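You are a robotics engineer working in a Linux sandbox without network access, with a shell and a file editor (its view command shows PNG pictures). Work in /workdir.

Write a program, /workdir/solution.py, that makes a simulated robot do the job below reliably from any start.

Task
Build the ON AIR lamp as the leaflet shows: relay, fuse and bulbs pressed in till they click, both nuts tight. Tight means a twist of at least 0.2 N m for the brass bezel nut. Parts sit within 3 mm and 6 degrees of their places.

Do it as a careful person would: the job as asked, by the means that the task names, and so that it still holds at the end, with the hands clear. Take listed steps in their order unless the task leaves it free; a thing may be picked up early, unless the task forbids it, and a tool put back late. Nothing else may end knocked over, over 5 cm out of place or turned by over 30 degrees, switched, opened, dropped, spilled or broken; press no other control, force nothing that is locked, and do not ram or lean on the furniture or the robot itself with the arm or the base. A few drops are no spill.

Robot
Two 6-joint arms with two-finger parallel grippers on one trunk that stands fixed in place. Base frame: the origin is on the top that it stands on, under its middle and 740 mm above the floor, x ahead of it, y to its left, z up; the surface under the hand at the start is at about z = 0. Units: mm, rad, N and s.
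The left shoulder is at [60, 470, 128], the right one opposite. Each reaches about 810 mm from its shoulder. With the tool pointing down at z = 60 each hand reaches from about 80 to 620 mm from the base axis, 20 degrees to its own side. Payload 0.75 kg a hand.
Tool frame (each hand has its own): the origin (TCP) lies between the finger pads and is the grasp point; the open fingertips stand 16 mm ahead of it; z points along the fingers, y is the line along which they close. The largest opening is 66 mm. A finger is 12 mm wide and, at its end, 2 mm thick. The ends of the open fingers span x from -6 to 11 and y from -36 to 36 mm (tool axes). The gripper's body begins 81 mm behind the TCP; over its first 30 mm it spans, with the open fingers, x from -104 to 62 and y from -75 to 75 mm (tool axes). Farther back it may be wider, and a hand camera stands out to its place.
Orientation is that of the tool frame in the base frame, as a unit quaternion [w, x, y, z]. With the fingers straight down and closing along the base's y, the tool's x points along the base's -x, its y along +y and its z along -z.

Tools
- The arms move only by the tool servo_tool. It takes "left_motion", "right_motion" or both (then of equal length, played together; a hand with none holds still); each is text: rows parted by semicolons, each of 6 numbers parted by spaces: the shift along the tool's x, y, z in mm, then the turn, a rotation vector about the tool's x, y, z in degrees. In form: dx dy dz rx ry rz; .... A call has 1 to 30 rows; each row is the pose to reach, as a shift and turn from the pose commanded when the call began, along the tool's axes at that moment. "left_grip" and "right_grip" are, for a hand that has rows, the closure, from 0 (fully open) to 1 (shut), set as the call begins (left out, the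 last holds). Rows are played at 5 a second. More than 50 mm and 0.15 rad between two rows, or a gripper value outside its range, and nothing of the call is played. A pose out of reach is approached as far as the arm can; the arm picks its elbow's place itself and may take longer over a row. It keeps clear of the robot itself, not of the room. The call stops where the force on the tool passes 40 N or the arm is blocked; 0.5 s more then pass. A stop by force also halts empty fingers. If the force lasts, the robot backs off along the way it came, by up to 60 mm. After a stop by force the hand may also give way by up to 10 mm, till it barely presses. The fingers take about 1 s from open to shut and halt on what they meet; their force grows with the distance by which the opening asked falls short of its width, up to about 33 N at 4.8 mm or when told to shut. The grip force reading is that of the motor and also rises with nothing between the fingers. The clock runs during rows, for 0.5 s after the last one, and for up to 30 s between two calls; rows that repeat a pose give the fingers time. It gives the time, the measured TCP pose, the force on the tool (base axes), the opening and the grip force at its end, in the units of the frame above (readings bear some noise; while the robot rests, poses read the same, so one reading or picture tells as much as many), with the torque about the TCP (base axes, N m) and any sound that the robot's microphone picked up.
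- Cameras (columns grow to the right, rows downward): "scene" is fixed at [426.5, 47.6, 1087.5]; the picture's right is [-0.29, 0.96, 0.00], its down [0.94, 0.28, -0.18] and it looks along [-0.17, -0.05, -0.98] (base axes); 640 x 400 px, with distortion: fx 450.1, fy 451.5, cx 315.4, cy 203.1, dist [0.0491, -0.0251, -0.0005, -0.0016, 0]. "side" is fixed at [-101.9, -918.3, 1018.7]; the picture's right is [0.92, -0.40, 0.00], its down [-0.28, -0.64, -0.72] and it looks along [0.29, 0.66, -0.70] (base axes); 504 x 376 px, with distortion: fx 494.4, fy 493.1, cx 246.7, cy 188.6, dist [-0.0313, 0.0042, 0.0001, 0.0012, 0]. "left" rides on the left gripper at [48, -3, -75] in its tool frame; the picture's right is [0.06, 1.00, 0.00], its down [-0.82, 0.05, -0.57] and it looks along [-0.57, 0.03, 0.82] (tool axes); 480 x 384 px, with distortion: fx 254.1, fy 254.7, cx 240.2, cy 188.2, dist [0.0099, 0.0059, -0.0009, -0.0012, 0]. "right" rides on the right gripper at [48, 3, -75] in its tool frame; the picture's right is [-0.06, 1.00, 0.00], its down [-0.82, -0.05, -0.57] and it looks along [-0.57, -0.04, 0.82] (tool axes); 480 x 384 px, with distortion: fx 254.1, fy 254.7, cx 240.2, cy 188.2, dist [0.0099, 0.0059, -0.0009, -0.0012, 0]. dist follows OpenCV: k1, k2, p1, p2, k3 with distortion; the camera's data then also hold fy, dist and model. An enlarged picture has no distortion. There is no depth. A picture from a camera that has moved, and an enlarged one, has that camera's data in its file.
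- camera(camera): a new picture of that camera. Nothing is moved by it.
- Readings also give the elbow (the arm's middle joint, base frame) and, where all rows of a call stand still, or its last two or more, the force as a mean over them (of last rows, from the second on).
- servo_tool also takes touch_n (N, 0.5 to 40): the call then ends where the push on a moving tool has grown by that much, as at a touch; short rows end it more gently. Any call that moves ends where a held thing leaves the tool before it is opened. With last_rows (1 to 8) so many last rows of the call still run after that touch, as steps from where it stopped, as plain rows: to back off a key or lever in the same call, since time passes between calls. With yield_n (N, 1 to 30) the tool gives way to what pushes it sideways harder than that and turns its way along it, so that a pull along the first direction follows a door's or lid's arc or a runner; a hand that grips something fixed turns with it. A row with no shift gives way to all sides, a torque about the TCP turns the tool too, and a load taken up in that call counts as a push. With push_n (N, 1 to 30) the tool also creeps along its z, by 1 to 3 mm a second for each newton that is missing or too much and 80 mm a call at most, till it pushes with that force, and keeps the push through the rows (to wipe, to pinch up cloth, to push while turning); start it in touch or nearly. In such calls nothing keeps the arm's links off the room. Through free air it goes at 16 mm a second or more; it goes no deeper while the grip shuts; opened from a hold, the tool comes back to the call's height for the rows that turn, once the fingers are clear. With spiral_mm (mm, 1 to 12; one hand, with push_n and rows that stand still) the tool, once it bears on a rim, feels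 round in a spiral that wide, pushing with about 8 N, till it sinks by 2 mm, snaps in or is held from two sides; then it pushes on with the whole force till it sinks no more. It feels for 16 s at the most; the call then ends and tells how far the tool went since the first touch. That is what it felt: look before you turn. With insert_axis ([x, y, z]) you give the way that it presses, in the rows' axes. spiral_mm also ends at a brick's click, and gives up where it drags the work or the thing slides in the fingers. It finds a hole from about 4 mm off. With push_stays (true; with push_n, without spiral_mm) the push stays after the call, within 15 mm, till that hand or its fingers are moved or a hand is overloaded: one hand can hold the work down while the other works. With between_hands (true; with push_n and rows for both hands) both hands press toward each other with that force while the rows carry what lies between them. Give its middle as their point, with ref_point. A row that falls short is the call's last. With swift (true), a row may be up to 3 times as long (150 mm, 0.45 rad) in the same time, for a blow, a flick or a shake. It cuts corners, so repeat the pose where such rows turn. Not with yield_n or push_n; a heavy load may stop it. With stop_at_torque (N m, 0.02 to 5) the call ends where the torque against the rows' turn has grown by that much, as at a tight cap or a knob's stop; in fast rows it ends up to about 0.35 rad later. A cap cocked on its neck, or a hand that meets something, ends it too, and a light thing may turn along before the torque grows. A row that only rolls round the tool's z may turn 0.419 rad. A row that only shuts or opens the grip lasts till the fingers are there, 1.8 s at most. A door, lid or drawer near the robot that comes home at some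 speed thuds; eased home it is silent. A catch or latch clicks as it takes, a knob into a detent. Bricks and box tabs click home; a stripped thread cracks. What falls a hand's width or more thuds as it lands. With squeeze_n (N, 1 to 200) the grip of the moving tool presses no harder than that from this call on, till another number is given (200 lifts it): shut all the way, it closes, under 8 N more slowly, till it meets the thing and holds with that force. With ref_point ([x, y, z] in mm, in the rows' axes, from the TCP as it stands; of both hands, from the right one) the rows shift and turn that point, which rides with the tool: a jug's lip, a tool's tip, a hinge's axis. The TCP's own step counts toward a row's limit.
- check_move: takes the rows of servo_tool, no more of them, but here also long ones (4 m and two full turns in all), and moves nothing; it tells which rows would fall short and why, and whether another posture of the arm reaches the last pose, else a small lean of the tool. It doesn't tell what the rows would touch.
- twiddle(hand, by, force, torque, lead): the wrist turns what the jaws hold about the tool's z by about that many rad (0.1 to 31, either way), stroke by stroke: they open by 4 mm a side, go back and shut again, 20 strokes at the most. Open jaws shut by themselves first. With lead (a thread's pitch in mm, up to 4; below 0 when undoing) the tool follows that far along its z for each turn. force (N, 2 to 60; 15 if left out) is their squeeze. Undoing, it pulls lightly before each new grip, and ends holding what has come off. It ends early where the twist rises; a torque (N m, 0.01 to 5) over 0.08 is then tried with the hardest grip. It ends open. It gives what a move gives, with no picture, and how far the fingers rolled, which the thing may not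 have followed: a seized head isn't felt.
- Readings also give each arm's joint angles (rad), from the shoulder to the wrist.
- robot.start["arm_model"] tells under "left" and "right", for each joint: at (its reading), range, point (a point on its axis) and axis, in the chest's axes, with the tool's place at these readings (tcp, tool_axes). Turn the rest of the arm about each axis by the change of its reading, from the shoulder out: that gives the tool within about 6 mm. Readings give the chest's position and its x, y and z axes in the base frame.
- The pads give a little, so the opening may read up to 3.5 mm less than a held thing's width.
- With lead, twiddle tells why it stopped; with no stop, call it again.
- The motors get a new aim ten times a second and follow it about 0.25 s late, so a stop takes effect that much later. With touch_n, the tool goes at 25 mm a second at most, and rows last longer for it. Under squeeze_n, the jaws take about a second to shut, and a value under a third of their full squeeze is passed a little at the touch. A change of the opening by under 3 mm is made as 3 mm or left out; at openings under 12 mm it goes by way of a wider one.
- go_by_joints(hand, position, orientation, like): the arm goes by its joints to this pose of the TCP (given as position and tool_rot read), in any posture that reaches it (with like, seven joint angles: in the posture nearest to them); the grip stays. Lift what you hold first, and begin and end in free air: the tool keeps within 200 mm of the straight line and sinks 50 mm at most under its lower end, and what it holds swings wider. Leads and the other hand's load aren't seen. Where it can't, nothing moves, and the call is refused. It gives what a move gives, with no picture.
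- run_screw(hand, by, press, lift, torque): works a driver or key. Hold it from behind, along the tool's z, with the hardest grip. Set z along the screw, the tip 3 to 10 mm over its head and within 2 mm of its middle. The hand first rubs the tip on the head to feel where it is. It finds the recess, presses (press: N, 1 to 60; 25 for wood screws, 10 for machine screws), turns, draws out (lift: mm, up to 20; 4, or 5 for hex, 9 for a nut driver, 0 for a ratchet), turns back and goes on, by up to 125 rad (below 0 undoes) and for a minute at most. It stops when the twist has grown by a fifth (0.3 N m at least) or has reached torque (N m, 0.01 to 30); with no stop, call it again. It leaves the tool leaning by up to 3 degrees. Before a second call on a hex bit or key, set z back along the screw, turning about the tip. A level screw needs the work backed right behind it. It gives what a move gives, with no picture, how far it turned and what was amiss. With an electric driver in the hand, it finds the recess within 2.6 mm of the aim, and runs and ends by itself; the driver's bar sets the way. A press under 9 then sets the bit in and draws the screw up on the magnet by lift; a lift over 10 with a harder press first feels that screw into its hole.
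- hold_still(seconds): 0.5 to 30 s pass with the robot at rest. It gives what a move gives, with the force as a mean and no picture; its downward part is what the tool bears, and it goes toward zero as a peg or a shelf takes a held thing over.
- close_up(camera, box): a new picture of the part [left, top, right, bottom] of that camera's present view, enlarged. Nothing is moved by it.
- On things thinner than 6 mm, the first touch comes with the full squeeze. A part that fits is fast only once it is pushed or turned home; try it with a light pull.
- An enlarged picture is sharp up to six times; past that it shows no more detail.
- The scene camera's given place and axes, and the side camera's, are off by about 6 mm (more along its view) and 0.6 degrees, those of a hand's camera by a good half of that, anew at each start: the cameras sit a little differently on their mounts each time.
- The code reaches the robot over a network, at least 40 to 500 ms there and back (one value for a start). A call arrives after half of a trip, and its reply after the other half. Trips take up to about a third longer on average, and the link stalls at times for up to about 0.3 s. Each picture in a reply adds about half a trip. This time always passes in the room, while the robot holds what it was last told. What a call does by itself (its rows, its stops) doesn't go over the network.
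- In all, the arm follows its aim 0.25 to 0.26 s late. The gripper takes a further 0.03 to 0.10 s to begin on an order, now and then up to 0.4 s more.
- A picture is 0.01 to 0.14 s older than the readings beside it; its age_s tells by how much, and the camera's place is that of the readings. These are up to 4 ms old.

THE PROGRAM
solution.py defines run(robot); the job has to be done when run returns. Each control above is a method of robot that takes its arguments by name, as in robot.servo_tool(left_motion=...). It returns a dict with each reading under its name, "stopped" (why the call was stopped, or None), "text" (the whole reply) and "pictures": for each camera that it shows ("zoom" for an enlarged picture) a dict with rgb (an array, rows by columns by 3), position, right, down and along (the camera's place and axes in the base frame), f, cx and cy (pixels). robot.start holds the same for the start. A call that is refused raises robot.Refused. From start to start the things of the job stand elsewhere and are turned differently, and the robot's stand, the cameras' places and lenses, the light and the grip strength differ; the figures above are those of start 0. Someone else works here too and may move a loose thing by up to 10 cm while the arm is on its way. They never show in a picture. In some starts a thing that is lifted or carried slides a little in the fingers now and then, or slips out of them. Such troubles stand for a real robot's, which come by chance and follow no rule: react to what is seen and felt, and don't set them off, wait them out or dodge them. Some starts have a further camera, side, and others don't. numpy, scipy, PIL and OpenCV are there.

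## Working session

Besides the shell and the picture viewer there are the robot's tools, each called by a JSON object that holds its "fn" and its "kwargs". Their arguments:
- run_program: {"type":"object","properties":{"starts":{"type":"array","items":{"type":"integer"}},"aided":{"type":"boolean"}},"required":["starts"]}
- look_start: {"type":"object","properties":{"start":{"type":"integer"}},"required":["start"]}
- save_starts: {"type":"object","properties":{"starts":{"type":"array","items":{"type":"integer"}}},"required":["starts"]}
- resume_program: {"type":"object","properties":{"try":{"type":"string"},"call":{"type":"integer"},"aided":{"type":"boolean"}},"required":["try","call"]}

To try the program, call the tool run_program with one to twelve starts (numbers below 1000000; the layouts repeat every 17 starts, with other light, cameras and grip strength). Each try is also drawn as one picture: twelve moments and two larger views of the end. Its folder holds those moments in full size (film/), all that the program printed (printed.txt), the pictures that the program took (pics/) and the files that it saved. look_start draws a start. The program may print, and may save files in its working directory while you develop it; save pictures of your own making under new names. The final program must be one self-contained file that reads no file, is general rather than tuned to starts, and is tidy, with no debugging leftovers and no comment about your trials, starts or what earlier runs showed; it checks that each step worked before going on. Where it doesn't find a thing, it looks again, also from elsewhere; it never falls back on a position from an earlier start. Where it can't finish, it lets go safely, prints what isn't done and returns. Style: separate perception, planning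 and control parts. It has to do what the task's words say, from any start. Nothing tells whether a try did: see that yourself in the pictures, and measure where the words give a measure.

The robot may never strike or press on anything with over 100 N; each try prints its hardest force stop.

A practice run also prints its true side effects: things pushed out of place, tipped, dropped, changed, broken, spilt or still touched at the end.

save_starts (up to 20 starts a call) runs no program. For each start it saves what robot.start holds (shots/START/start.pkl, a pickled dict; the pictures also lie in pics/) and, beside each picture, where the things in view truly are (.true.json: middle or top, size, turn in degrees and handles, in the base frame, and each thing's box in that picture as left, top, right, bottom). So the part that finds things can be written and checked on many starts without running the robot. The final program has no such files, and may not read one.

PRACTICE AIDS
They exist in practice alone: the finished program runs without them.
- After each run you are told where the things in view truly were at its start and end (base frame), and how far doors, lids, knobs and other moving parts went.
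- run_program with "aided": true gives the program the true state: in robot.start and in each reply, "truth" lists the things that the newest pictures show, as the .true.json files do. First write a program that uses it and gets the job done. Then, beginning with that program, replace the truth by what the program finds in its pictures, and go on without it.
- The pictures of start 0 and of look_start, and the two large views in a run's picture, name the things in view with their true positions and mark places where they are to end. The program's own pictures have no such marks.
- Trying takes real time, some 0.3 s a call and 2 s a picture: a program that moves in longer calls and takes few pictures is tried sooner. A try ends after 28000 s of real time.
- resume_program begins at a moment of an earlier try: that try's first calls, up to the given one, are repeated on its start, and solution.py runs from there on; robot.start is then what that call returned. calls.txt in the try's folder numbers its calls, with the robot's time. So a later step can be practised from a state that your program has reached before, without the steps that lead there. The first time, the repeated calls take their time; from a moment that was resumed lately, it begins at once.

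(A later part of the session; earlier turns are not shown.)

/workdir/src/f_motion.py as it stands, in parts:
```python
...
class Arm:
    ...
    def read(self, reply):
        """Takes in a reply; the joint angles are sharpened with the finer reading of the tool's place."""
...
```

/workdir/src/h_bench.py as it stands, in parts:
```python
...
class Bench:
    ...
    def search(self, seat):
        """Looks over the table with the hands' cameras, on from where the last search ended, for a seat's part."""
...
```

```bash
cd /workdir; cat > dev/jumps.py <<'E'
import glob,re,sys,numpy as np
out=[]
for d in sorted(sum([glob.glob(f'/workdir/runs/{p}_*') for p in sys.argv[1:]],[])):
    L=open(d+'/printed.txt').read().split('\n'); plan=''
    for i,l in enumerate(L):
        if '   plan ' in l: plan=re.search(r'lean (\w+)',l)[1]
        m=re.search(r'#(\d+) in hand (\w+).*? score ([\d.]+) moved \[(.*?)\] \[(.*?)\] ?(cal)?',l)
        if m:
            a,b=[np.array(m[k].split(),float) for k in (4,5)]
            if m[6] and (np.abs(a).max()>1.5 or np.abs(b).max()>5 or float(m[3])<0.5):
                nxt=[x.strip() for x in L[i+1:i+7] if 'lined up' in x or 'Setback' in x or ' in hand ' in x]
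                print(d[14:].replace('_start',':'),m[1],m[2],plan,m[3],a,b,'first' if 'grasp off' in L[i-1] else '','|',re.sub(' +',' ',nxt[0][:60]) if nxt else '')
E
python dev/jumps.py 032 033 034 040 046
```

```text
032:0 3 relay 180B 0.77 [ 2.7 -0.2 -1. ] [-0.1  2.1 -0.6] first | #4 in hand relay score 0.90 moved [-0. -0. 0.1] [-0. -1.3 0
032:0 23 bulb 65B 0.46 [1.1 0.1 0.4] [ 0.2 -0.6 -0.4]  | lined up 0.27 4 sunk -0.07 [ 0.27 -0.14] [-1.3 5.2 6.7]
032:12 86 bezel 25B 0.46 [ 0.1  0.  -0. ] [-0.  -0.2 -0. ]  | lined up 0.5 3 sunk 0.82 [0.43 0.28] [-0.1 4.1 7.1]
032:12 88 bezel 25B 0.41 [-0.2 -0.2  0.1] [-0.2 -0.2 -0.1]  | lined up 0.55 6 sunk 1.48 [ 0.37 -0.77] [-3.1 6.1 3.6]
032:12 92 bezel 12B 0.73 [-1.1  0.1 -2.8] [-0.1  0.   0. ] first | #93 in hand bezel score 0.93 moved [-0. 0. -0.] [ 0.1 0. -0.
032:15 20 bulb 45A 0.57 [ 2.3  0.1 -0.5] [-0.  18.1  0. ]  | lined up 0.3 6 sunk -2.73 [0.93 1.09] [-1. -3. 5.3]
032:15 60 lens 12A 0.72 [0.1 0.1 4.6] [0.2 3.  0.1]  | lined up 0.33 2 sunk 3.99 [ 0.74 -0.15] [-0.5 2. 1.8]
032:15 71 lens 25B 0.64 [-2.   0.   0.7] [0.4 0.6 0.1] first | #72 in hand lens I score 0.64 moved [ 1.2 -0.1 2.6] [-0.6 2.
032:15 72 lens 25B 0.64 [ 1.2 -0.1  2.6] [-0.6  2.2  0.2]  | lined up 0.45 2 sunk 2.44 [ 0.34 -0.93] [ 0.3 -0.2 3.4]
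032:5 67 lens 12A 0.51 [-1.6 -0.   3.5] [ 0.3 -5.7  0.4]  | #70 in hand lens O score 0.81 moved [-0.5 -0.1 -0.3] [-0. -0
033:34 81 lens 25B 0.71 [0.6 0.2 1.7] [ 0.   0.4 -0.2] first | #82 in hand lens O score 0.52 moved [ 1.8 -0.3 3.4] [-0.9 -1
033:34 82 lens 25B 0.52 [ 1.8 -0.3  3.4] [-0.9 -1.2 -0.1]  | lined up 0.35 5 sunk 2.83 [0.1 0.38] [-0.2 -0.3 3. ]
033:36 23 bulb 45A 0.61 [ 1.7  0.2 -0.7] [-0.1  1.6 -0.1] first | #24 in hand bulb score 0.82 moved [ 0.1 -0. -0. ] [-0. -0.6 
033:36 50 lens 25B 0.60 [ 0.7 -0.   3.7] [-0.4 -0.1 -0.1]  | lined up 0.3 7 sunk 4.04 [0.11 0.04] [-2.7 6.6 -0.7]
033:36 62 lens 25B 0.65 [ 0.7 -0.1  3.9] [-0.4 -0.2 -0.4]  | lined up 0.42 3 sunk 1.61 [0.79 0.23] [ 2. -3.9 7.3]
033:36 68 lens 25B 0.60 [1.7 0.1 4.5] [0.8 3.9 0.4]  | lined up 0.55 8 sunk 2.12 [-0.29 0.56] [-1.5 -1.7 1.3]
033:42 21 bulb 55B 0.47 [-0.7  0.2  0.7] [-0.1  5.1  0.2] first | #22 in hand bulb score 0.78 moved [-0.1 -0.2 -0.2] [ 0. 0.1
033:42 63 lens 25B 0.57 [2.3 0.2 5.1] [ 0.7  0.8 -0. ]  | lined up 0.34 1 sunk 1.37 [0.26 0.68] [-0.3 -0.4 1.8]
033:46 60 lens 25A 0.72 [-0.4 -0.1  2.6] [-0.   3.3 -0.4]  | lined up 1.22 12 sunk 0.87 [ 0.87 -1.23] [-1.9 5.3 4.4]
033:46 71 lens 25B 0.56 [ 1.7 -0.1  4.8] [-0.1  0.4 -0.3] first | #72 in hand lens R score 0.85 moved [ 0. 0.1 -0. ] [0. 2.6 
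033:47 8 fuse 45A 0.47 [-0.3  0.  -0.2] [ 0.   0.5 -0. ] first | #9 in hand fuse score 0.44 moved [ 1.7 0.1 -1. ] [0. 0.2 0. 
033:47 9 fuse 45A 0.44 [ 1.7  0.1 -1. ] [0.  0.2 0. ]  | lined up 0.24 3 sunk -1.25 [0.49 0.98] [-1.1 -7.5 5.1]
033:47 105 nut 0B 0.73 [-2.7  0.  -0.8] [-0.3 -0.1 -0. ]  | lined up 0.49 5 sunk 4.86 [-0.57 -0.44] [-1.2 -0.7 1. ]
033:50 69 lens 25A 0.78 [-1.8 -0.1  5.5] [ 0.3 -0.5  0.5]  | lined up 0.49 5 sunk 2.38 [0.51 0.23] [-0.1 0.3 1.6]
033:50 74 lens 12B 0.72 [-1.   0.1 -1.7] [0.2 0.1 0.2] first | #75 in hand lens R score 0.61 moved [0.9 0.1 3.6] [0.2 1.1 0
033:50 75 lens 12B 0.61 [0.9 0.1 3.6] [0.2 1.1 0. ]  | lined up 0.38 1 sunk 4.83 [-0.45 -0.02] [ 0.7 -0.7 2.3]
033:52 83 bezel 25B 0.97 [-0.2  0.1 -1.8] [-0.   0.2  0.1] first | #84 in hand bezel score 0.94 moved [ 0. 0. -0.1] [-0.1 0. 
034:55 9 relay 45A 0.64 [-1.1  0.2 -0.9] [ 0.2 -5.8 -0.4]  | lined up 0.31 2 sunk 0.65 [-0.05 -0.02] [-1.8 5.3 5.5]
034:55 15 relay 45A 0.75 [-0.3 -0.1  2.2] [0.  4.  0.1]  | lined up 0.25 6 sunk 2.03 [-0.23 -0.31] [0.3 4.3 2.3]
034:55 54 bulb 45B 0.50 [-0.5 -0.   0.4] [-0.2  5.8  0.2]  | lined up 0.45 10 sunk -0.24 [-0.37 0.21] [-1.9 -9.4 6.3]
034:58 7 relay 45A 0.69 [-1.8  0.1  0.3] [-0.  -4.2  0.2] first | Setback: there is no free way for the arm.
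034:60 7 relay 45A 0.70 [ 0.   0.1 -4. ] [-0.1 -2.2  0.1] first | #8 in hand relay score 0.61 moved [-0.5 -0.1 0.2] [ 0. -4.1 
034:60 14 relay 45B 0.60 [-0.3  0.2  2.1] [ 0.3 -3.3 -0.3]  | lined up 0.31 4 sunk 1.4 [0.1 0.11] [-2.4 6.7 5. ]
034:60 32 bulb 55B 0.48 [ 1.6 -0.2  1.7] [ 0.1  1.2 -0.1]  | lined up 0.45 6 sunk -0.14 [-0.31 -0.44] [-1. 2.5 4.5]
034:60 74 lens 25A 0.77 [-0.9  0.1  4.6] [0.4 2.5 0.7]  | lined up 0.44 5 sunk 5.91 [-0.56 0. ] [-1.7 -4.9 0.2]
034:60 80 lens 25B 0.60 [ 1.7 -0.   4.4] [-0.5  2.1 -0.5]  | lined up 0.28 5 sunk 4.46 [-0.15 -0.22] [-1.1 2.9 1.7]
034:60 86 lens 25B 0.59 [ 0.1 -0.1  3.8] [-0.1 -0.4  0. ]  | #89 in hand lens O score 0.82 moved [-0.4 0.1 -0.5] [-0. 0.
034:60 90 lens 12A 0.61 [-0.2 -0.   2.8] [0.6 0.6 0.3]  | lined up 0.21 5 sunk 2.01 [-0.18 0.12] [-2.6 2.5 7.8]
034:61 19 bulb 55B 0.60 [ 2.1 -0.1  1.5] [ 0.1  2.2 -0.1]  | lined up 0.27 6 sunk -0.51 [ 0.17 -0.45] [-2.7 7.6 10.3]
034:61 40 grid 12B 0.78 [1.  0.1 4.6] [0.2 0.  0.1]  | lined up 0.89 12 sunk 5.19 [-0.38 -0.82] [-0.9 0.3 1.3]
034:62 79 lens 25B 0.52 [ 1.  -0.2  3. ] [-0.7 -3.   0.2]  | lined up 1.39 12 sunk 5.57 [-0.79 -0.49] [2.5 7.2 3.2]
034:62 100 nut 35B 0.75 [-1.8  0.1  0.7] [-0.1 -1.3  0.1] first | #101 in hand nut score 1.00 moved [ 0. -0. 0.] [-0. 0.2 0. 
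034:65 37 bulb 35A 0.62 [0.9 0.2 0.7] [ 0.1 20.6  0.1] first | #38 in hand bulb score 0.76 moved [-0. 0.1 -0. ] [-0. 0. -0
034:65 73 lens 25B 0.63 [ 0.5 -0.   3.4] [ 0.4  0.  -0.3]  | lined up 0.65 9 sunk 3.55 [ 0.02 -0.37] [-2.4 5.4 0.2]
034:68 80 lens 25B 0.64 [-1.8  0.1  0.9] [-0.4  0.6  0. ] first | #81 in hand lens R score 0.84 moved [ 0.1 -0. -0.2] [ 0.1 -0
040:1016 3 relay 45A 0.69 [-0.5  0.4 -1.6] [ 0.4  1.5 -0.4] first | #4 in hand relay score 0.77 moved [-0.1 -0.2 -0. ] [-0.1 0.4
040:1026 27 bulb 65B 0.49 [ 1.5  0.1 -0. ] [ 0.2  0.6 -0.3] first | #28 in hand bulb score 0.86 moved [ 0.1 0.2 -0.1] [-0.1 -0. 
040:1029 39 bulb 45A 0.57 [ 1.9  0.2 -0.6] [-0.1  1.3 -0.1] first | #40 in hand bulb score 0.81 moved [-0. -0.1 -0.1] [ 0. -0.1 
040:1041 19 bulb 45A 0.55 [ 1.6  0.1 -0.7] [0.  0.7 0. ] first | #20 in hand bulb score 0.76 moved [ 0.1 -0. -0. ] [-0. -0.5 
040:1041 59 lens 0B 0.67 [ 0.2 -0.1  3.9] [-0.2  4.   0.1]  | lined up 0.49 2 sunk 5.14 [-0.39 0.91] [-3.2 6.4 -0.8]
040:1041 71 lens 25B 0.68 [ 0.2 -0.1  2.7] [-0.2  2.2 -0. ]  | lined up 0.43 4 sunk 3.73 [-0.25 0.14] [-0.1 1.3 2.2]
040:1041 81 lens 0B 0.60 [0.2 0.1 4.6] [ 0.3 -0.   0.1]  | lined up 0.31 6 sunk 6.31 [-0.41 0.92] [-1.8 3.3 2.2]
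040:1041 98 nut 50B 0.58 [-1.5  0.1 -2. ] [-0. -1.  0.] first | #99 in hand nut score 0.86 moved [0. 0.1 0. ] [ 0. 0.4 -0. 
040:1041 101 nut 50B 0.52 [-1.5 -0.1  0.6] [-0. 25.  0.]  | Setback: the arm fell short of its way.
040:1058 13 fuse 55B 0.62 [ 1.7  0.  -0.7] [-0.3  0.4  0.4]  | lined up 0.28 5 sunk -0.85 [0.66 1.21] [-1.2 -4.9 7.2]
040:1058 62 lens 12A 0.72 [0.1 0.1 5.1] [ 0.2  3.  -0.1]  | lined up 0.33 1 sunk 4.36 [0.22 0.19] [-0.2 2. 1.4]
040:1058 74 lens 25B 0.49 [1.3 0.  4.9] [ 0.3 -1.3 -0.2]  | lined up 0.28 2 sunk 2.9 [0.01 0.53] [-0.7 1.5 2.7]
040:1073 12 fuse 65B 0.55 [-1.6  0.3  1.4] [-0.  -2.7  0.1] first | #13 in hand fuse score 0.59 moved [ 1. -0.2 -1.7] [-0. 5.9 
040:1073 13 fuse 65B 0.59 [ 1.  -0.2 -1.7] [-0.   5.9 -0. ]  | lined up 0.33 1 sunk 1.23 [-0.5 -0.44] [-1.6 -4.2 5.9]
040:1073 104 nut 0B 0.76 [-1.5 -0.1 -1.6] [-0.  1. -0.] first | #105 in hand nut score 0.99 moved [-0.1 0. 0. ] [ 0.1 0.4 -
040:70 84 bezel 12B 0.98 [-1.  -0.  -1.7] [ 0.1 -0.1 -0.2] first | #85 in hand bezel score 0.96 moved [ 0.1 -0. -0.2] [-0. 0.1
040:70 105 nut 0B 0.76 [-1.9  0.  -0.4] [-0.   0.7 -0. ] first | #106 in hand nut score 0.91 moved [ 0. -0. 0.] [ 0. 0.3 -0.
046:2010 3 relay 180A 0.76 [ 0.3  0.  -1.9] [-0.2  0.6  0.3] first | #4 in hand relay score 0.76 moved [-0. -0.1 1.8] [-0.1 -4.1 
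046:2010 4 relay 180A 0.76 [-0.  -0.1  1.8] [-0.1 -4.1 -0.1]  | #7 in hand relay score 0.99 moved [-0.4 -0.1 0.1] [ 0. -0.9 
046:2010 69 lens 25B 0.55 [0.  0.2 3.5] [ 0.7 -1.4  0.2] first | #70 in hand lens I score 0.83 moved [ 0.1 -0.2 0.1] [-0.3 3.
046:2017 23 bulb 180A 0.47 [ 0.6 -0.   0.6] [ 0.  -0.3 -0.1] first | #24 in hand bulb score 0.70 moved [-0. -0. -0.] [ 0. -0. -0.
046:2017 46 bulb 45A 0.55 [ 1.8  0.1 -2.8] [ 0.1 -1.2  0.1] first | #47 in hand bulb score 0.82 moved [0.1 0. 0.1] [0. 0.1 0. ] 
046:2017 100 nut 35B 0.67 [-1.7  0.  -1.3] [-0.2 -0.3  0.1] first | #101 in hand nut score 0.91 moved [0.1 0.1 0. ] [-0. 0.7 0.
046:2018 43 bulb 45A 0.52 [ 2.6  0.2 -4.9] [-0.   0.7 -0. ]  | lined up 0.29 6 sunk 1.12 [-0.19 0.08] [-0.5 -1.3 1.5]
046:2018 93 nut 50B 0.62 [-0.7  0.1 -1.6] [-0.4 -0.6  0.5] first | #94 in hand nut score 0.96 moved [ 0. 0. -0.1] [-0. 0.5 0.
046:2019 8 fuse 45A 0.46 [ 1.   0.1 -0.2] [ 0.2 -0.3  0.2] first | #9 in hand fuse score 0.72 moved [ 0.1 0. -0.1] [0. 0.1 0. ]
046:2019 33 bulb 45A 0.60 [ 2.5 -0.2 -2.4] [-0.1 20.6  0. ]  | lined up 0.26 1 sunk -3.25 [ 0.52 -0.89] [-2.1 5. 10.1]
046:2019 80 lens 25A 0.75 [-1.8  0.1  3.8] [0.3 2.5 0.1] first | #81 in hand lens I score 0.98 moved [ 0.1 -0.2 -0.4] [-0.3 0
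046:2019 123 nut 0B 0.73 [-1.7 -0.1 -0.3] [ 0.1 -0.3  0. ] first | #124 in hand nut score 0.86 moved [ 0. 0. -0.] [-0. -0.1 0. 
046:2020 14 bulb 65B 0.40 [ 2.  -0.1  1.6] [ 0.   1.7 -0.1]  | Setback: the bulb is not in the fingers as it was taken.
046:2020 29 bulb 65B 0.66 [ 1.8  0.4 -3.1] [-0.4  3.1  0.8]  | lined up 0.35 1 sunk 2.84 [-0.45 0.19] [ 1.6 -1. 3.2]
046:2020 42 bulb 45A 0.60 [ 1.8  0.  -0.7] [0.  1.5 0. ] first | #43 in hand bulb score 0.40 moved [-0.2 -0. -0.2] [-0. -0.3 
046:2020 43 bulb 45A 0.40 [-0.2 -0.  -0.2] [-0.  -0.3 -0. ]  | lined up 0.36 1 sunk -2.28 [0.88 1.73] [-1.3 -8. 10.5]
046:2022 31 bulb 45A 0.53 [ 3.2 -0.2  0.3] [ 0.  18.7 -0. ]  | lined up 1.77 12 sunk -3.7 [ 2.15 -0.8 ] [-1.5 3.8 9.3]
046:2022 40 bulb 45A 0.59 [ 3.2 -0.2 -0.8] [ 0.  18.9 -0. ]  | lined up 1.89 12 sunk -4.04 [ 2.05 -0.37] [-3.7 10.4 7.6]
046:2022 48 bulb 180A 0.74 [-0.3 -0.8 -2.1] [-0.2  0.   0.1] first | #49 in hand bulb score 0.87 moved [0.5 0.1 0.5] [ 0.1 -0. -0
046:2022 75 bulb 45A 0.61 [ 2.8 -0.2 -1.4] [-0.  16.2  0. ]  | lined up 0.44 5 sunk -3.64 [ 0.76 -0.84] [-1.4 8.6 6.5]
046:2022 84 bulb 45A 0.58 [ 1.9 -0.3 -1.3] [-0.  16.8  0. ]  | lined up 0.23 4 sunk -2.72 [ 0.07 -0.38] [-2. 5. 8.5]
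```

```bash
cd /workdir; wc -l solution.py src/*.py; ls runs | tail -5; cat /tmp/virt1.txt | tail -50; ps aux | grep virt | head
```

```text
  2651 solution.py
   201 src/a_geom.py
   198 src/b_vision.py
   173 src/c_kit.py
   410 src/d_find.py
   149 src/e_arm.py
   273 src/f_motion.py
   428 src/g_plan.py
   320 src/h_bench.py
   444 src/i_skills.py
   106 src/j_job.py
    37 src/z_dev.py
  5390 total
046_start2018
046_start2019
046_start2020
046_start2021
046_start2022
2 046_start2008/ 32s 2 stopovers 
3 046_start2007/ 31s 1 stopovers 
4 040_start54/ck 38s 2 stopovers 
root        63  0.0  0.0      0     0 ?        I<   Dec30   0:00 [kworker/R-virtio_vsock]
root     13275  0.0  0.0      0     0 ?        I    01:21   0:01 [kworker/0:0-virtio_vsock]
root     13308  0.0  0.0      0     0 ?        I    02:00   0:00 [kworker/1:2-virtio_vsock]
agent    14018  0.0  0.0   4320  2648 ?        S    02:28   0:00 grep virt
```

```bash
cd /workdir; cat src/j_job.py
```

```text
# ======================================================================================
# The job.
# ======================================================================================

TRIES = 7
TROUBLES = (Setback, ValueError, IndexError, QhullError, cv2.error)  # All but the first: a fit that broke down.


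class Job:
    """The leaflet's steps in their order; after a setback it looks again and goes on."""

    def __init__(self, robot):
        self.rig = Rig(robot)
        self.bench = Bench(self.rig)
        self.worker = Worker(self.bench)
        self.open_seats = [list(step) for step in STEPS]
        self.stale = True

    def attempt(self, action, *arguments):
        """Tells whether an action worked; if not, the hands are made free and the bench will be surveyed anew."""
        try:
            action(*arguments)
            return True
        except TROUBLES as trouble:
            print(f"Setback: {trouble}.")
            if not isinstance(trouble, Setback): import traceback; print(traceback.format_exc())  # DEV
        self.stale = True
        for _ in range(3):
            try:
                self.worker.recover()
                break
            except TROUBLES as trouble:
                print(f"While freeing the hand: {trouble}.")
        return False

    def look_around(self):
        if self.stale:
            self.bench.survey()
            self.stale = False

    def prepare(self):
        for arm in self.rig.arms:
            self.rig.resume(arm)
        self.look_around()
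        for arm in self.rig.arms:
            if not arm.calibration.proven:
                self.bench.calibrate(arm)

    def choose(self, seat, step):
        """The part for a seat. Like parts go to like seats in their order along the lamp."""
        self.look_around()
        for thing in self.bench.things:
            if thing.seat is seat:
                return thing
        if not self.bench.loose(seat):
            self.bench.survey()
        if not self.bench.loose(seat):
            self.bench.search(seat)
        parts = sorted(self.bench.loose(seat), key=lambda part: part.middle[1])
        if not parts:
            raise Setback(f"no {seat} is in sight")
        rank = sum(other.kind is seat.kind and other.letter == seat.letter and other.T[1, 3] < seat.T[1, 3]
                   for other in step)
        return min(parts, key=lambda part: (not self.bench.stands_in(part, seat, 6), part.failures,
                                            abs(parts.index(part) - rank)))

    def fill(self, seat, step):
        part, self.rig.subject = self.choose(seat, step), seat
        print("SEAT", seat, seat.T[:2, 3], "t=%.0f" % self.rig.reply["time_s"])  # DEV
        if not part.seat:
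            part.failures += 1
            self.worker.bring(part, seat)
        if not part.seat:
            self.worker.insert(seat)
        self.worker.secure(part, seat)

    def complete(self, step):
        """Fills the seats of one step; tells whether all are filled."""
        failures = {seat: 0 for seat in step}
        while step:
            dev_checkpoint(self)  # DEV
            seat = min(step, key=lambda seat: failures[seat] // 2)
            if failures[seat] >= TRIES:
                return False
            if self.attempt(self.fill, seat, step):
                step.remove(seat)
            else:
                failures[seat] += 1
        return True

    def withdraw(self):
        for arm in self.rig.arms:
            self.bench.park(arm)

    def run(self):
        if any(self.attempt(self.prepare) for _ in range(3)):
            all(self.complete(step) for step in self.open_seats)
        any(self.attempt(self.withdraw) for _ in range(3))
        missing = [str(seat) for step in self.open_seats for seat in step]
        print("Not done: " + ", ".join(missing) + "." if missing else "The lamp is built.")


def run(robot):
    Job(robot).run()
```

```bash
cd /workdir; cat src/i_skills.py
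```

```text
# ======================================================================================
# Control, part 3: taking, laying down, inserting, pressing and screwing on.
# ======================================================================================

HOME = 1.3  # A part that is seen less than this over its seat is down on it.
TOO_DEEP = 3.0  # A held part that seems this far under its seat has moved in the fingers.
CLICK_FORCES = (12, 18, 24, 30)
NUT_OPENING, NUT_TIPS = 35.0, 5.5  # The fingertips stay this high over the nut's seat, to clear the lenses.
ROLL_RANGE, PITCH = 165.0, 1.0
SNUG, TIGHT = 0.12, 0.32  # N m


def along(direction, distance, T):
    return shift(*distance * direction) @ T


class Grasp:
    """A part in a hand; held is that part in the tool frame, origin the tool's pose where it was taken."""

    def __init__(self, take, put, part, held):
        self.arm, self.hold, self.opening, self.put = take.arm, take.hold, take.opening, put
        self.part, self.held, self.origin = part, held, take.arm.tool

    @property
    def placed(self):
        return self.held.at(self.arm.tool @ self.held.T)


class Worker:
    """Carries out the legs that the planner gives, with one arm at a time."""

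    def __init__(self, bench):
        self.bench, self.rig = bench, bench.rig
        self.grasp, self.arm = None, None

    def planner(self, part, without=None):
        return Planner(self.rig.arms, self.bench.others(without), self.bench.heaps, part)

    def plan(self, part, seat):
        """The next leg that takes a part toward its seat; a loose thing in the way is laid aside first."""
        goal = self.bench.place_of(seat)
        leg = self.planner(part).plan(goal)
        if leg is None:
            self.make_room(part, goal)
            leg = self.planner(part).plan(goal)
        if leg is None:
            raise Setback(f"the {part} cannot be taken where it lies")
        dev_plan(part, leg)  # DEV
        return leg

    def make_room(self, part, goal):
        """Lays aside the one loose thing, if there is one, without which a part could be brought to its goal."""
        points = (part.middle, goal[:3, 3])
        loose = [thing for thing in self.bench.others(part)[1:] if not (thing.fitted or thing.seat)]
        nearest = [thing for reach in (25, 50, 100) for point in points for thing in near(loose, point, reach)]
        for thing in dict.fromkeys(nearest):
            leg = self.planner(part, thing).plan(goal) and self.planner(thing).aside(points)
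            if leg:
                views = self.examine(thing, leg)
                take, put = self.planner(thing).aside(points) or leg
                dev_plan(thing, (take, put, False))  # DEV
                self.take(thing, take, put, views)
                return self.lay_down(put)

    def nearest_arm(self, part):
        return min(self.rig.arms, key=lambda arm: np.linalg.norm(arm.shoulder - part.middle))

    def employ(self, arm):
        self.bench.employ(arm)
        self.arm = arm
        return arm

    def examine(self, part, leg):
        """Measures a loose part with the arm that is likely to take it or, if that one has no view, with the other."""
        arm = leg[0].arm if leg else self.nearest_arm(part)
        with contextlib.suppress(OutOfView):
            return self.bench.examine(self.employ(arm), part)
        return self.bench.examine(self.employ(next(other for other in self.rig.arms if other is not arm)), part)

    def hover(self, tool, height, opening=None):
        """Brings the tool to about this height over a pose; the fingers first close to an opening if it is tight."""
        arm, space = self.arm, self.bench.space()
        stops = space.raised(arm, tool, height) or space.raised(arm, tool, max(height - 20, 26))
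        if not stops:
            raise Setback("a pose is out of reach")
        if opening is not None and not space.free(arm.calibration.tool(stops[0]), mitten(round(arm.width)), 6):
            self.rig.grip(arm, opening)
        self.bench.travel(arm, stops[0], self.grasp)

    def rise(self, direction=UP):
        """Draws the tool straight away, and a held frame clear off the studs; then on as far as the arm reaches."""
        arm, start, straight = self.arm, self.arm.tool, 18.0
        if self.grasp and self.grasp.part.kind in FRAMES:
            bottom = self.grasp.placed.T[:3, 3]
            if ground(bottom, self.bench.things[1:2]) > MAT_TOP:
                straight = max(straight, STUD_TOP + 8 - bottom[2])
        path = [arm.calibration.joints(along(direction, step, start))
                for step in [1.5, 4, *np.linspace(10, straight, int(straight / 9))]]
        path = [q for q in path if q is not None]
        path += self.bench.space().raised(arm, along(direction, straight, start), 27)
        self.rig.follow(arm, path or [arm.q], free=False)
        self.rig.resume(arm)

    def take(self, part, take, put, views):
        """Closes the fingers on a part and lifts it."""
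        arm, bench, rig = self.employ(take.arm), self.bench, self.rig
        part.tried.append(take.manner)
        self.hover(take.tool, 45, take.opening)
        bench.open_hand(arm)
        view, screens = bench.look(arm), near(bench.others(part), part.middle, 250)
        seen, _ = fit_thing(part.at(take.T), [view] + views, screens, (1.0, 1.0, 2.0))
        _, last = fit_thing(seen, [view], screens, (0.3, 0.3, 0.5))
        dev_fit("hover", part.at(take.T), seen, judge(seen, last, view, screens), [view], screens)  # DEV
        if last.count > 30 and judge(seen, last, view, screens) < 0.4:
            raise Setback(f"the {part} has moved")
        bench.watch_things(view, part, [seen])
        tool = seen.T @ take.hold.G
        rig.glide(arm, along(way_out(tool), 20, tool), grip=take.opening)
        rig.settle(arm, along(way_out(tool), 20, tool), 1.2 if take.gap > 3 else 0.6, (0, 0, 12))
        rig.glide(arm, tool, stride=6, free=False)
        rig.settle(arm, tool, 0.7, (0, 0, 12), (1, 1, 1, 0.3, 0.3, 0.3), tries=4)
        held = part.at(inverse(arm.tool) @ seen.T)
        held.T[1, 3] += (inverse(take.hold.G) - held.T)[1] @ (0, 0, part.kind.middle, 1)
        off = to_vector(inverse(tool) @ arm.tool)[:3]  # DEV
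        rig.grip(arm, 0)
        dev_note("grasp off", off, "closed", arm.width, take.hold.width)  # DEV
        if not -4 < arm.width - take.hold.width < 2.5:
            rig.grip(arm, take.opening)
            raise Setback(f"the fingers missed the {part}")
        self.grasp = Grasp(take, put, part, held)
        self.rise(way_out(tool))
        bench.in_hand(self.grasp)

    def present(self, goal, height):
        """Carries the held part to this height over a pose; gives the pose that it will have there, and a view."""
        grasp = self.grasp
        hold = Hold(inverse(grasp.held.T), grasp.hold.width, grasp.hold.lean, 0.0)
        put = self.planner(grasp.part).put(self.arm, hold, goal)
        if put is None:
            slip = np.abs(to_vector(grasp.held.T @ grasp.hold.G))
            if slip[:3].max() > 3 or slip[3:].max() > 7:
                raise Setback(f"the {grasp.part} cannot be put down as it is held")
            put = Stance(self.arm, hold, nearest_alike(grasp.part, goal, grasp.put.T), grasp.put.gap, 0.0)
        self.hover(put.tool, height)
        grasp.opening = min(grasp.opening, put.opening)
        view = self.bench.in_hand(grasp)
        self.bench.watch_things(view, grasp.part, [grasp.placed])
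        return put.T, view

    def release(self):
        """Takes the push off, opens the fingers and draws them away."""
        arm, grasp = self.arm, self.grasp
        grasp.part.T = grasp.placed.T
        self.rig.relax(arm)
        self.rig.grip(arm, max(grasp.opening, min(grasp.hold.width + 5, WIDEST)))
        self.grasp = None
        self.rise(way_out(arm.tool))

    def set_down(self, tool):
        self.rig.glide(self.arm, along(UP, 3, tool), stride=10)
        self.rig.glide(self.arm, along(UP, -0.5, tool), free=False)
        self.release()

    def lay_down(self, put):
        T, _ = self.present(put.T, 35)
        self.set_down(T @ inverse(self.grasp.held.T))

    def put_back(self):
        """Lays the held part down where it was taken, however it sits in the fingers now."""
        grasp = self.grasp
        lowest = [apply(T, grasp.part.shape.cloud)[:, 2].min() for T in (grasp.part.T, grasp.origin @ grasp.held.T)]
        tool = along(UP, max(lowest[0] - lowest[1], 0), grasp.origin)
        self.hover(tool, 35)
        self.set_down(tool)

    def bring(self, part, seat):
        """Takes a part so that it can go into its seat, by way of a free spot where one hold cannot do it.

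        One that stands in its socket already is left there, since a pull on it would lift the lamp.
        """
        for _ in range(4):
            views = self.examine(part, self.planner(part).plan(self.bench.place_of(seat)))
            if self.bench.stands_in(part, seat):
                part.seat = seat
                return
            take, put, last = self.plan(part, seat)
            self.take(part, take, put, views)
            if last:
                return
            self.lay_down(put)
        raise Setback(f"the {part} could not be laid out for its last leg")

    def height_over(self, tool):
        """How high the held part is over where it would be with the tool at this pose."""
        return (self.grasp.placed.T - tool @ self.grasp.held.T)[2, 3]

    def beside(self, tool):
        """How far the held part is to the side of where it would be with the tool at this pose."""
        return (self.grasp.placed.T - tool @ self.grasp.held.T)[:2, 3]

    def dip(self, tool, entry, depth):
        """Lines the held part up just over its entry height, then lowers it by the shoulder joint alone,
        since every joint that turns adds its scatter."""
        arm, held = self.arm, self.grasp.held
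        q = arm.joints(along(UP, entry, tool))
        tip, step = held.T[:3, 3], np.eye(6)[1] * 1e-3
        step = step / (apply(arm.calibration.tool(q), tip) - apply(arm.calibration.tool(q + step), tip))[2]
        start = arm.calibration.tool(q - 2.8 * step)
        turns = (0.3, 0.3, 0.2) if held.kind in PARTS else (1.2, 0.5, 2.8)
        self.rig.glide(arm, along(UP, 1.5, start), stride=6)
        error = self.rig.settle(arm, start, 0.35 if held.kind in PINS else 0.45, tip, (1, 1, 0.4) + turns)
        if error > 4:
            raise Setback(f"something is in the way of the {held}")
        way = self.height_over(tool) - entry + depth
        self.rig.follow(arm, [arm.q + share * way * step for share in (0.25, 0.5, 0.75, 1)], free=False)
        dev_note("lined up", error, SETTLES[-1][0], "sunk", entry - self.height_over(tool), (self.grasp.placed.T - tool @ held.T)[:2, 3], arm.force)  # DEV

    def enter(self, tool, seat, depth):
        """Dips the held part into its seat; where it comes down beside its line and bears there, it is aimed anew."""
        aim = tool
        for _ in range(4):
            self.dip(aim, seat.entry, depth)
            miss = self.beside(tool)
            if np.linalg.norm(miss) < 1.0 or self.height_over(tool) < seat.entry - 2:
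                return
            dev_note("aimed anew", miss)  # DEV
            aim = shift(*-0.6 * miss) @ aim

    def push(self, tool, force):
        """Pushes the held part straight down, on the line to where it would be with the tool at this pose."""
        self.rig.push(self.arm, along(UP, self.height_over(tool), tool), self.grasp.held.T[:3, 3], force)
        dev_note("push", force, (self.grasp.placed.T - tool @ self.grasp.held.T)[:3, 3], self.arm.force)  # DEV

    def feel(self):
        """Feels round with the held part until it sinks."""
        self.rig.play(self.arm, [self.arm.aim] * 3, spiral_mm=3, push_n=8,
                      insert_axis=[float(v) for v in -self.arm.tool[2, :3]])

    def slip(self):
        """How far the held part has slid in the fingers since it was last measured; infinite if it is not seen."""
        before = self.grasp.held.T[:3, 3]
        try:
            self.bench.in_hand(self.grasp, learn=False)
        except Setback:
            return np.inf
        return np.linalg.norm(self.grasp.held.T[:3, 3] - before)

    def drive(self, tool, seat):
        """Gets a bulb, the fuse or the relay into its socket and pushes until it clicks.

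        Tells whether the socket was felt to catch it.
        """
        self.enter(tool, seat, 3.5)
        for force in (7, 12):
            if self.height_over(tool) > seat.entry - 2:
                self.push(tool, force)
        if self.height_over(tool) > seat.entry - 2:
            self.feel()
            if not self.clicked(seat) and self.slip() > 1.5:
                return False
        caught = False
        for force in CLICK_FORCES:
            if -TOO_DEEP < self.height_over(tool) < seat.entry - 2 and not self.clicked(seat):
                self.push(tool, force)
                caught |= 0 < self.height_over(tool) < seat.entry - 2 and np.linalg.norm(self.beside(tool)) < 1.5
        return caught

    def lower(self, tool, seat):
        """Lowers a frame, a lens or a nut in short stages; where it bears on a rim, it feels for the way in."""
        end, felt = THREAD if seat.kind is NUT else 0.0, False
        self.enter(tool, seat, 5.5)
        while (height := self.height_over(tool)) > end + 1.0:
            if height < seat.entry - 1.0:
                self.rig.glide(self.arm, along(UP, max(height - 7, end - 1.5), tool), stride=3.5, free=False)
            if height - self.height_over(tool) < 2.0:
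                if felt or self.height_over(tool) < seat.safe:
                    break
                self.feel()
                felt = True

    def clicked(self, seat):
        return seat.kind in PINS and seat in self.rig.clicked

    def stays(self, seat, goal, caught):
        """Whether the held part is so far in its seat, which is at this pose, that it may be let go."""
        if self.clicked(seat):
            return True
        unseen = self.slip() == np.inf
        off = (self.grasp.placed.T - goal)[:3, 3]
        if off[2] < -TOO_DEEP or unseen and seat.kind in PINS:
            if not caught:
                raise Setback(f"the {self.grasp.part} has moved in the fingers")
            return True
        return off[2] < (seat.entry - 1.5 if caught else seat.safe) and np.linalg.norm(off[:2]) < 6

    def insert(self, seat):
        """Puts the held part into its seat and lets go of it."""
        grasp, bench = self.grasp, self.bench
        self.rig.clicked.discard(seat)
        for _ in range(3):
            planned = bench.place_of(seat)
            T, view = self.present(planned, seat.entry + 17)
            goal = bench.sight_seat(seat, view, grasp.placed) @ inverse(planned) @ T
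            tool, caught = goal @ inverse(grasp.held.T), False
            if seat.kind in PINS:
                caught = self.drive(tool, seat)
            else:
                self.lower(tool, seat)
            dev_note("inserted", (grasp.placed.T - goal)[:3, 3], angle_between(grasp.placed.T[:3, 2], UP), self.arm.force, caught)  # DEV
            if self.stays(seat, goal, caught):
                grasp.part.seat = seat
                return self.release()
            self.rise()
        raise Setback(f"the {grasp.part} does not go into its seat")

    def stand_over(self, part, point, tip, opening):
        """Brings an arm straight down over a point; gives the tool's pose at that point."""
        found = self.planner(part).upright(point, tip, opening, self.arm)
        if found is None:
            raise Setback(f"the {part} cannot be reached from above")
        self.employ(found[0])
        self.hover(found[1], 30, opening)
        self.rig.grip(self.arm, opening)
        return found[1]

    def press(self, part, seat, forces):
        """Presses on a part's top with shut fingers, harder and harder until it clicks."""
        rig, tip = self.rig, (2.5, 0, FINGERTIP)
        tool = self.stand_over(part, apply(part.T, (0, 0, part.kind.height)), tip, 0)
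        arm = self.arm
        rig.glide(arm, along(UP, 4, tool), stride=8)
        rig.settle(arm, along(UP, 2.5, tool), 0.6, tip)
        rig.glide(arm, along(UP, -1.5, tool), stride=1.5, free=False)
        for force in forces:
            rig.push(arm, along(UP, apply(arm.tool - tool, tip)[2], tool), tip, force)
            drift = apply(arm.tool - tool, tip)
            dev_note("pressed", force, drift, arm.force)  # DEV
            if self.clicked(seat) or np.linalg.norm(drift[:2]) > 3.5:
                break
        rig.relax(arm)
        self.rise()

    def screw(self, nut, seat):
        """Runs a nut down its stud stroke by stroke, centring on it anew each time, and tightens it."""
        rig, level = self.rig, self.bench.place_of(seat)[2, 3]
        self.stand_over(nut, np.r_[nut.T[:2, 3], level + NUT_TIPS], (0, 0, FINGERTIP), NUT_OPENING)
        arm = self.arm
        for _ in range(16):
            rig.roll(arm, -ROLL_RANGE - arm.roll, 23)
            self.centre_on(nut, seat, level + NUT_TIPS + FINGERTIP)
            rig.grip(arm, 0)
            if not self.holds_nut():
                raise Setback("the fingers missed the nut")
            t0 = arm.tool  # DEV
            stopped = rig.roll(arm, ROLL_RANGE - arm.roll, 14, stop_at_torque=SNUG)
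            dev_note("stroke", arm.roll, arm.torque[2], arm.twist, arm.width, (arm.tool - t0)[:3, 3])  # DEV
            nut.T[2, 3] = max(nut.T[2, 3] - PITCH * (arm.roll + ROLL_RANGE) / 360, level)
            tight = (stopped or arm.twist > SNUG) and self.tighten()
            rig.relax(arm)
            rig.grip(arm, NUT_OPENING)
            if tight:
                return self.rise()
        raise Setback("the nut does not get tight")

    def holds_nut(self):
        return 21 < self.arm.width < 27

    def centre_on(self, nut, seat, height):
        """Sets the open hand, at whatever roll it has, on a nut's axis with the tool at this height."""
        arm, point = self.arm, (0, 0, 12)

        def goal():
            return frame(np.r_[nut.T[:2, 3], height], -UP, arm.tool[:3, 1])
        if arm.tool[2, 3] > height + 10:
            self.bench.on_stud(arm, nut, seat)
            self.rig.glide(arm, along(UP, 16, goal()), stride=8)
            self.rig.settle(arm, along(UP, 16, goal()), 1.0, point)
            self.rig.glide(arm, goal(), stride=5, free=False)
        self.bench.on_stud(arm, nut, seat)
        self.rig.settle(arm, goal(), 0.6, point, (1, 1, 0.7, 0.4, 0.4, 0.01), tries=6)
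        self.rig.relax(arm)
        dev_note("centred", SETTLES[-1][1], SETTLES[-1][0], (arm.tool - goal())[:3, 3])  # DEV

    def tighten(self):
        """Turns on in small steps until the twist of a tight nut is reached; tells whether it was."""
        arm, twists = self.arm, [0.0]
        readings = []  # DEV
        while self.holds_nut() and arm.roll < ROLL_RANGE + 3 and len(twists) < 14 \
                and twists[-1] > 0.6 * max(twists) - 0.03:
            if self.rig.roll(arm, 2.0 if twists[-1] > 0.7 * TIGHT else 4.0, 2):
                break
            twists.append(arm.twist)
            readings.append(arm.torque[2])  # DEV
            if twists[-1] > TIGHT and arm.torque[2] > 0.87 * TIGHT:
                dev_note("tight", np.array(twists), np.array(readings))  # DEV
                return True
        dev_note("not tight", np.array(twists), np.array(readings))  # DEV
        return False

    def secure(self, part, seat):
        """Makes a part that stands in its seat fast there, and checks that it is."""
        arm = self.arm if self.arm.tool[2, 3] < 200 else self.nearest_arm(part)
        height = self.bench.inspect(self.employ(arm), part, seat)
        for attempt in range(3):
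            silent = seat.kind in PINS and not self.clicked(seat)
            dev_note("height", height, "silent" if silent else "")  # DEV
            if seat.kind is NUT and (attempt == 0 or height > HOME):
                self.screw(part, seat)
            elif seat.kind in PINS and (silent or height > 2 * HOME):
                self.press(part, seat, CLICK_FORCES + (35,) * attempt)
            elif seat.kind is LENS and height > HOME:
                self.press(part, seat, (4, 6 + 3 * attempt))
            else:
                break
            height = self.bench.inspect(self.arm, part, seat)
        if height > (HOME if seat.kind in PINS and not self.clicked(seat) else 2 * HOME):
            if seat.kind not in PINS + (NUT,):
                part.seat = None
            raise Setback(f"the {part} stands {height:.0f} mm too high")
        if seat.kind in PINS and not self.clicked(seat):
            print(f"The {part} is down in its socket and was pressed hard, but no click was heard.")
        place = self.bench.place_of(seat)
        part.T = frame(np.r_[part.T[:2, 3], place[2, 3]], UP, nearest_alike(part, part.T, place)[:3, 1])
        part.fitted = True

    def recover(self):
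        """After a setback: lays down what is still held, and takes the hand up into free air."""
        arm = self.arm
        if arm is None:
            return
        self.rig.call("hold_still", seconds=0.5)
        if self.grasp and not self.grasp.part.seat and arm.width > 0.5 * self.grasp.hold.width:
            try:
                self.rise()
                return self.put_back()
            except Setback as trouble:
                print(f"While putting a part back: {trouble}.")
        self.grasp = None
        self.rig.grip(arm, min(arm.width + 9, WIDEST))
        if arm.tool[2, 3] < 130:
            self.rise(way_out(arm.tool))
        self.rig.resume(arm)
```

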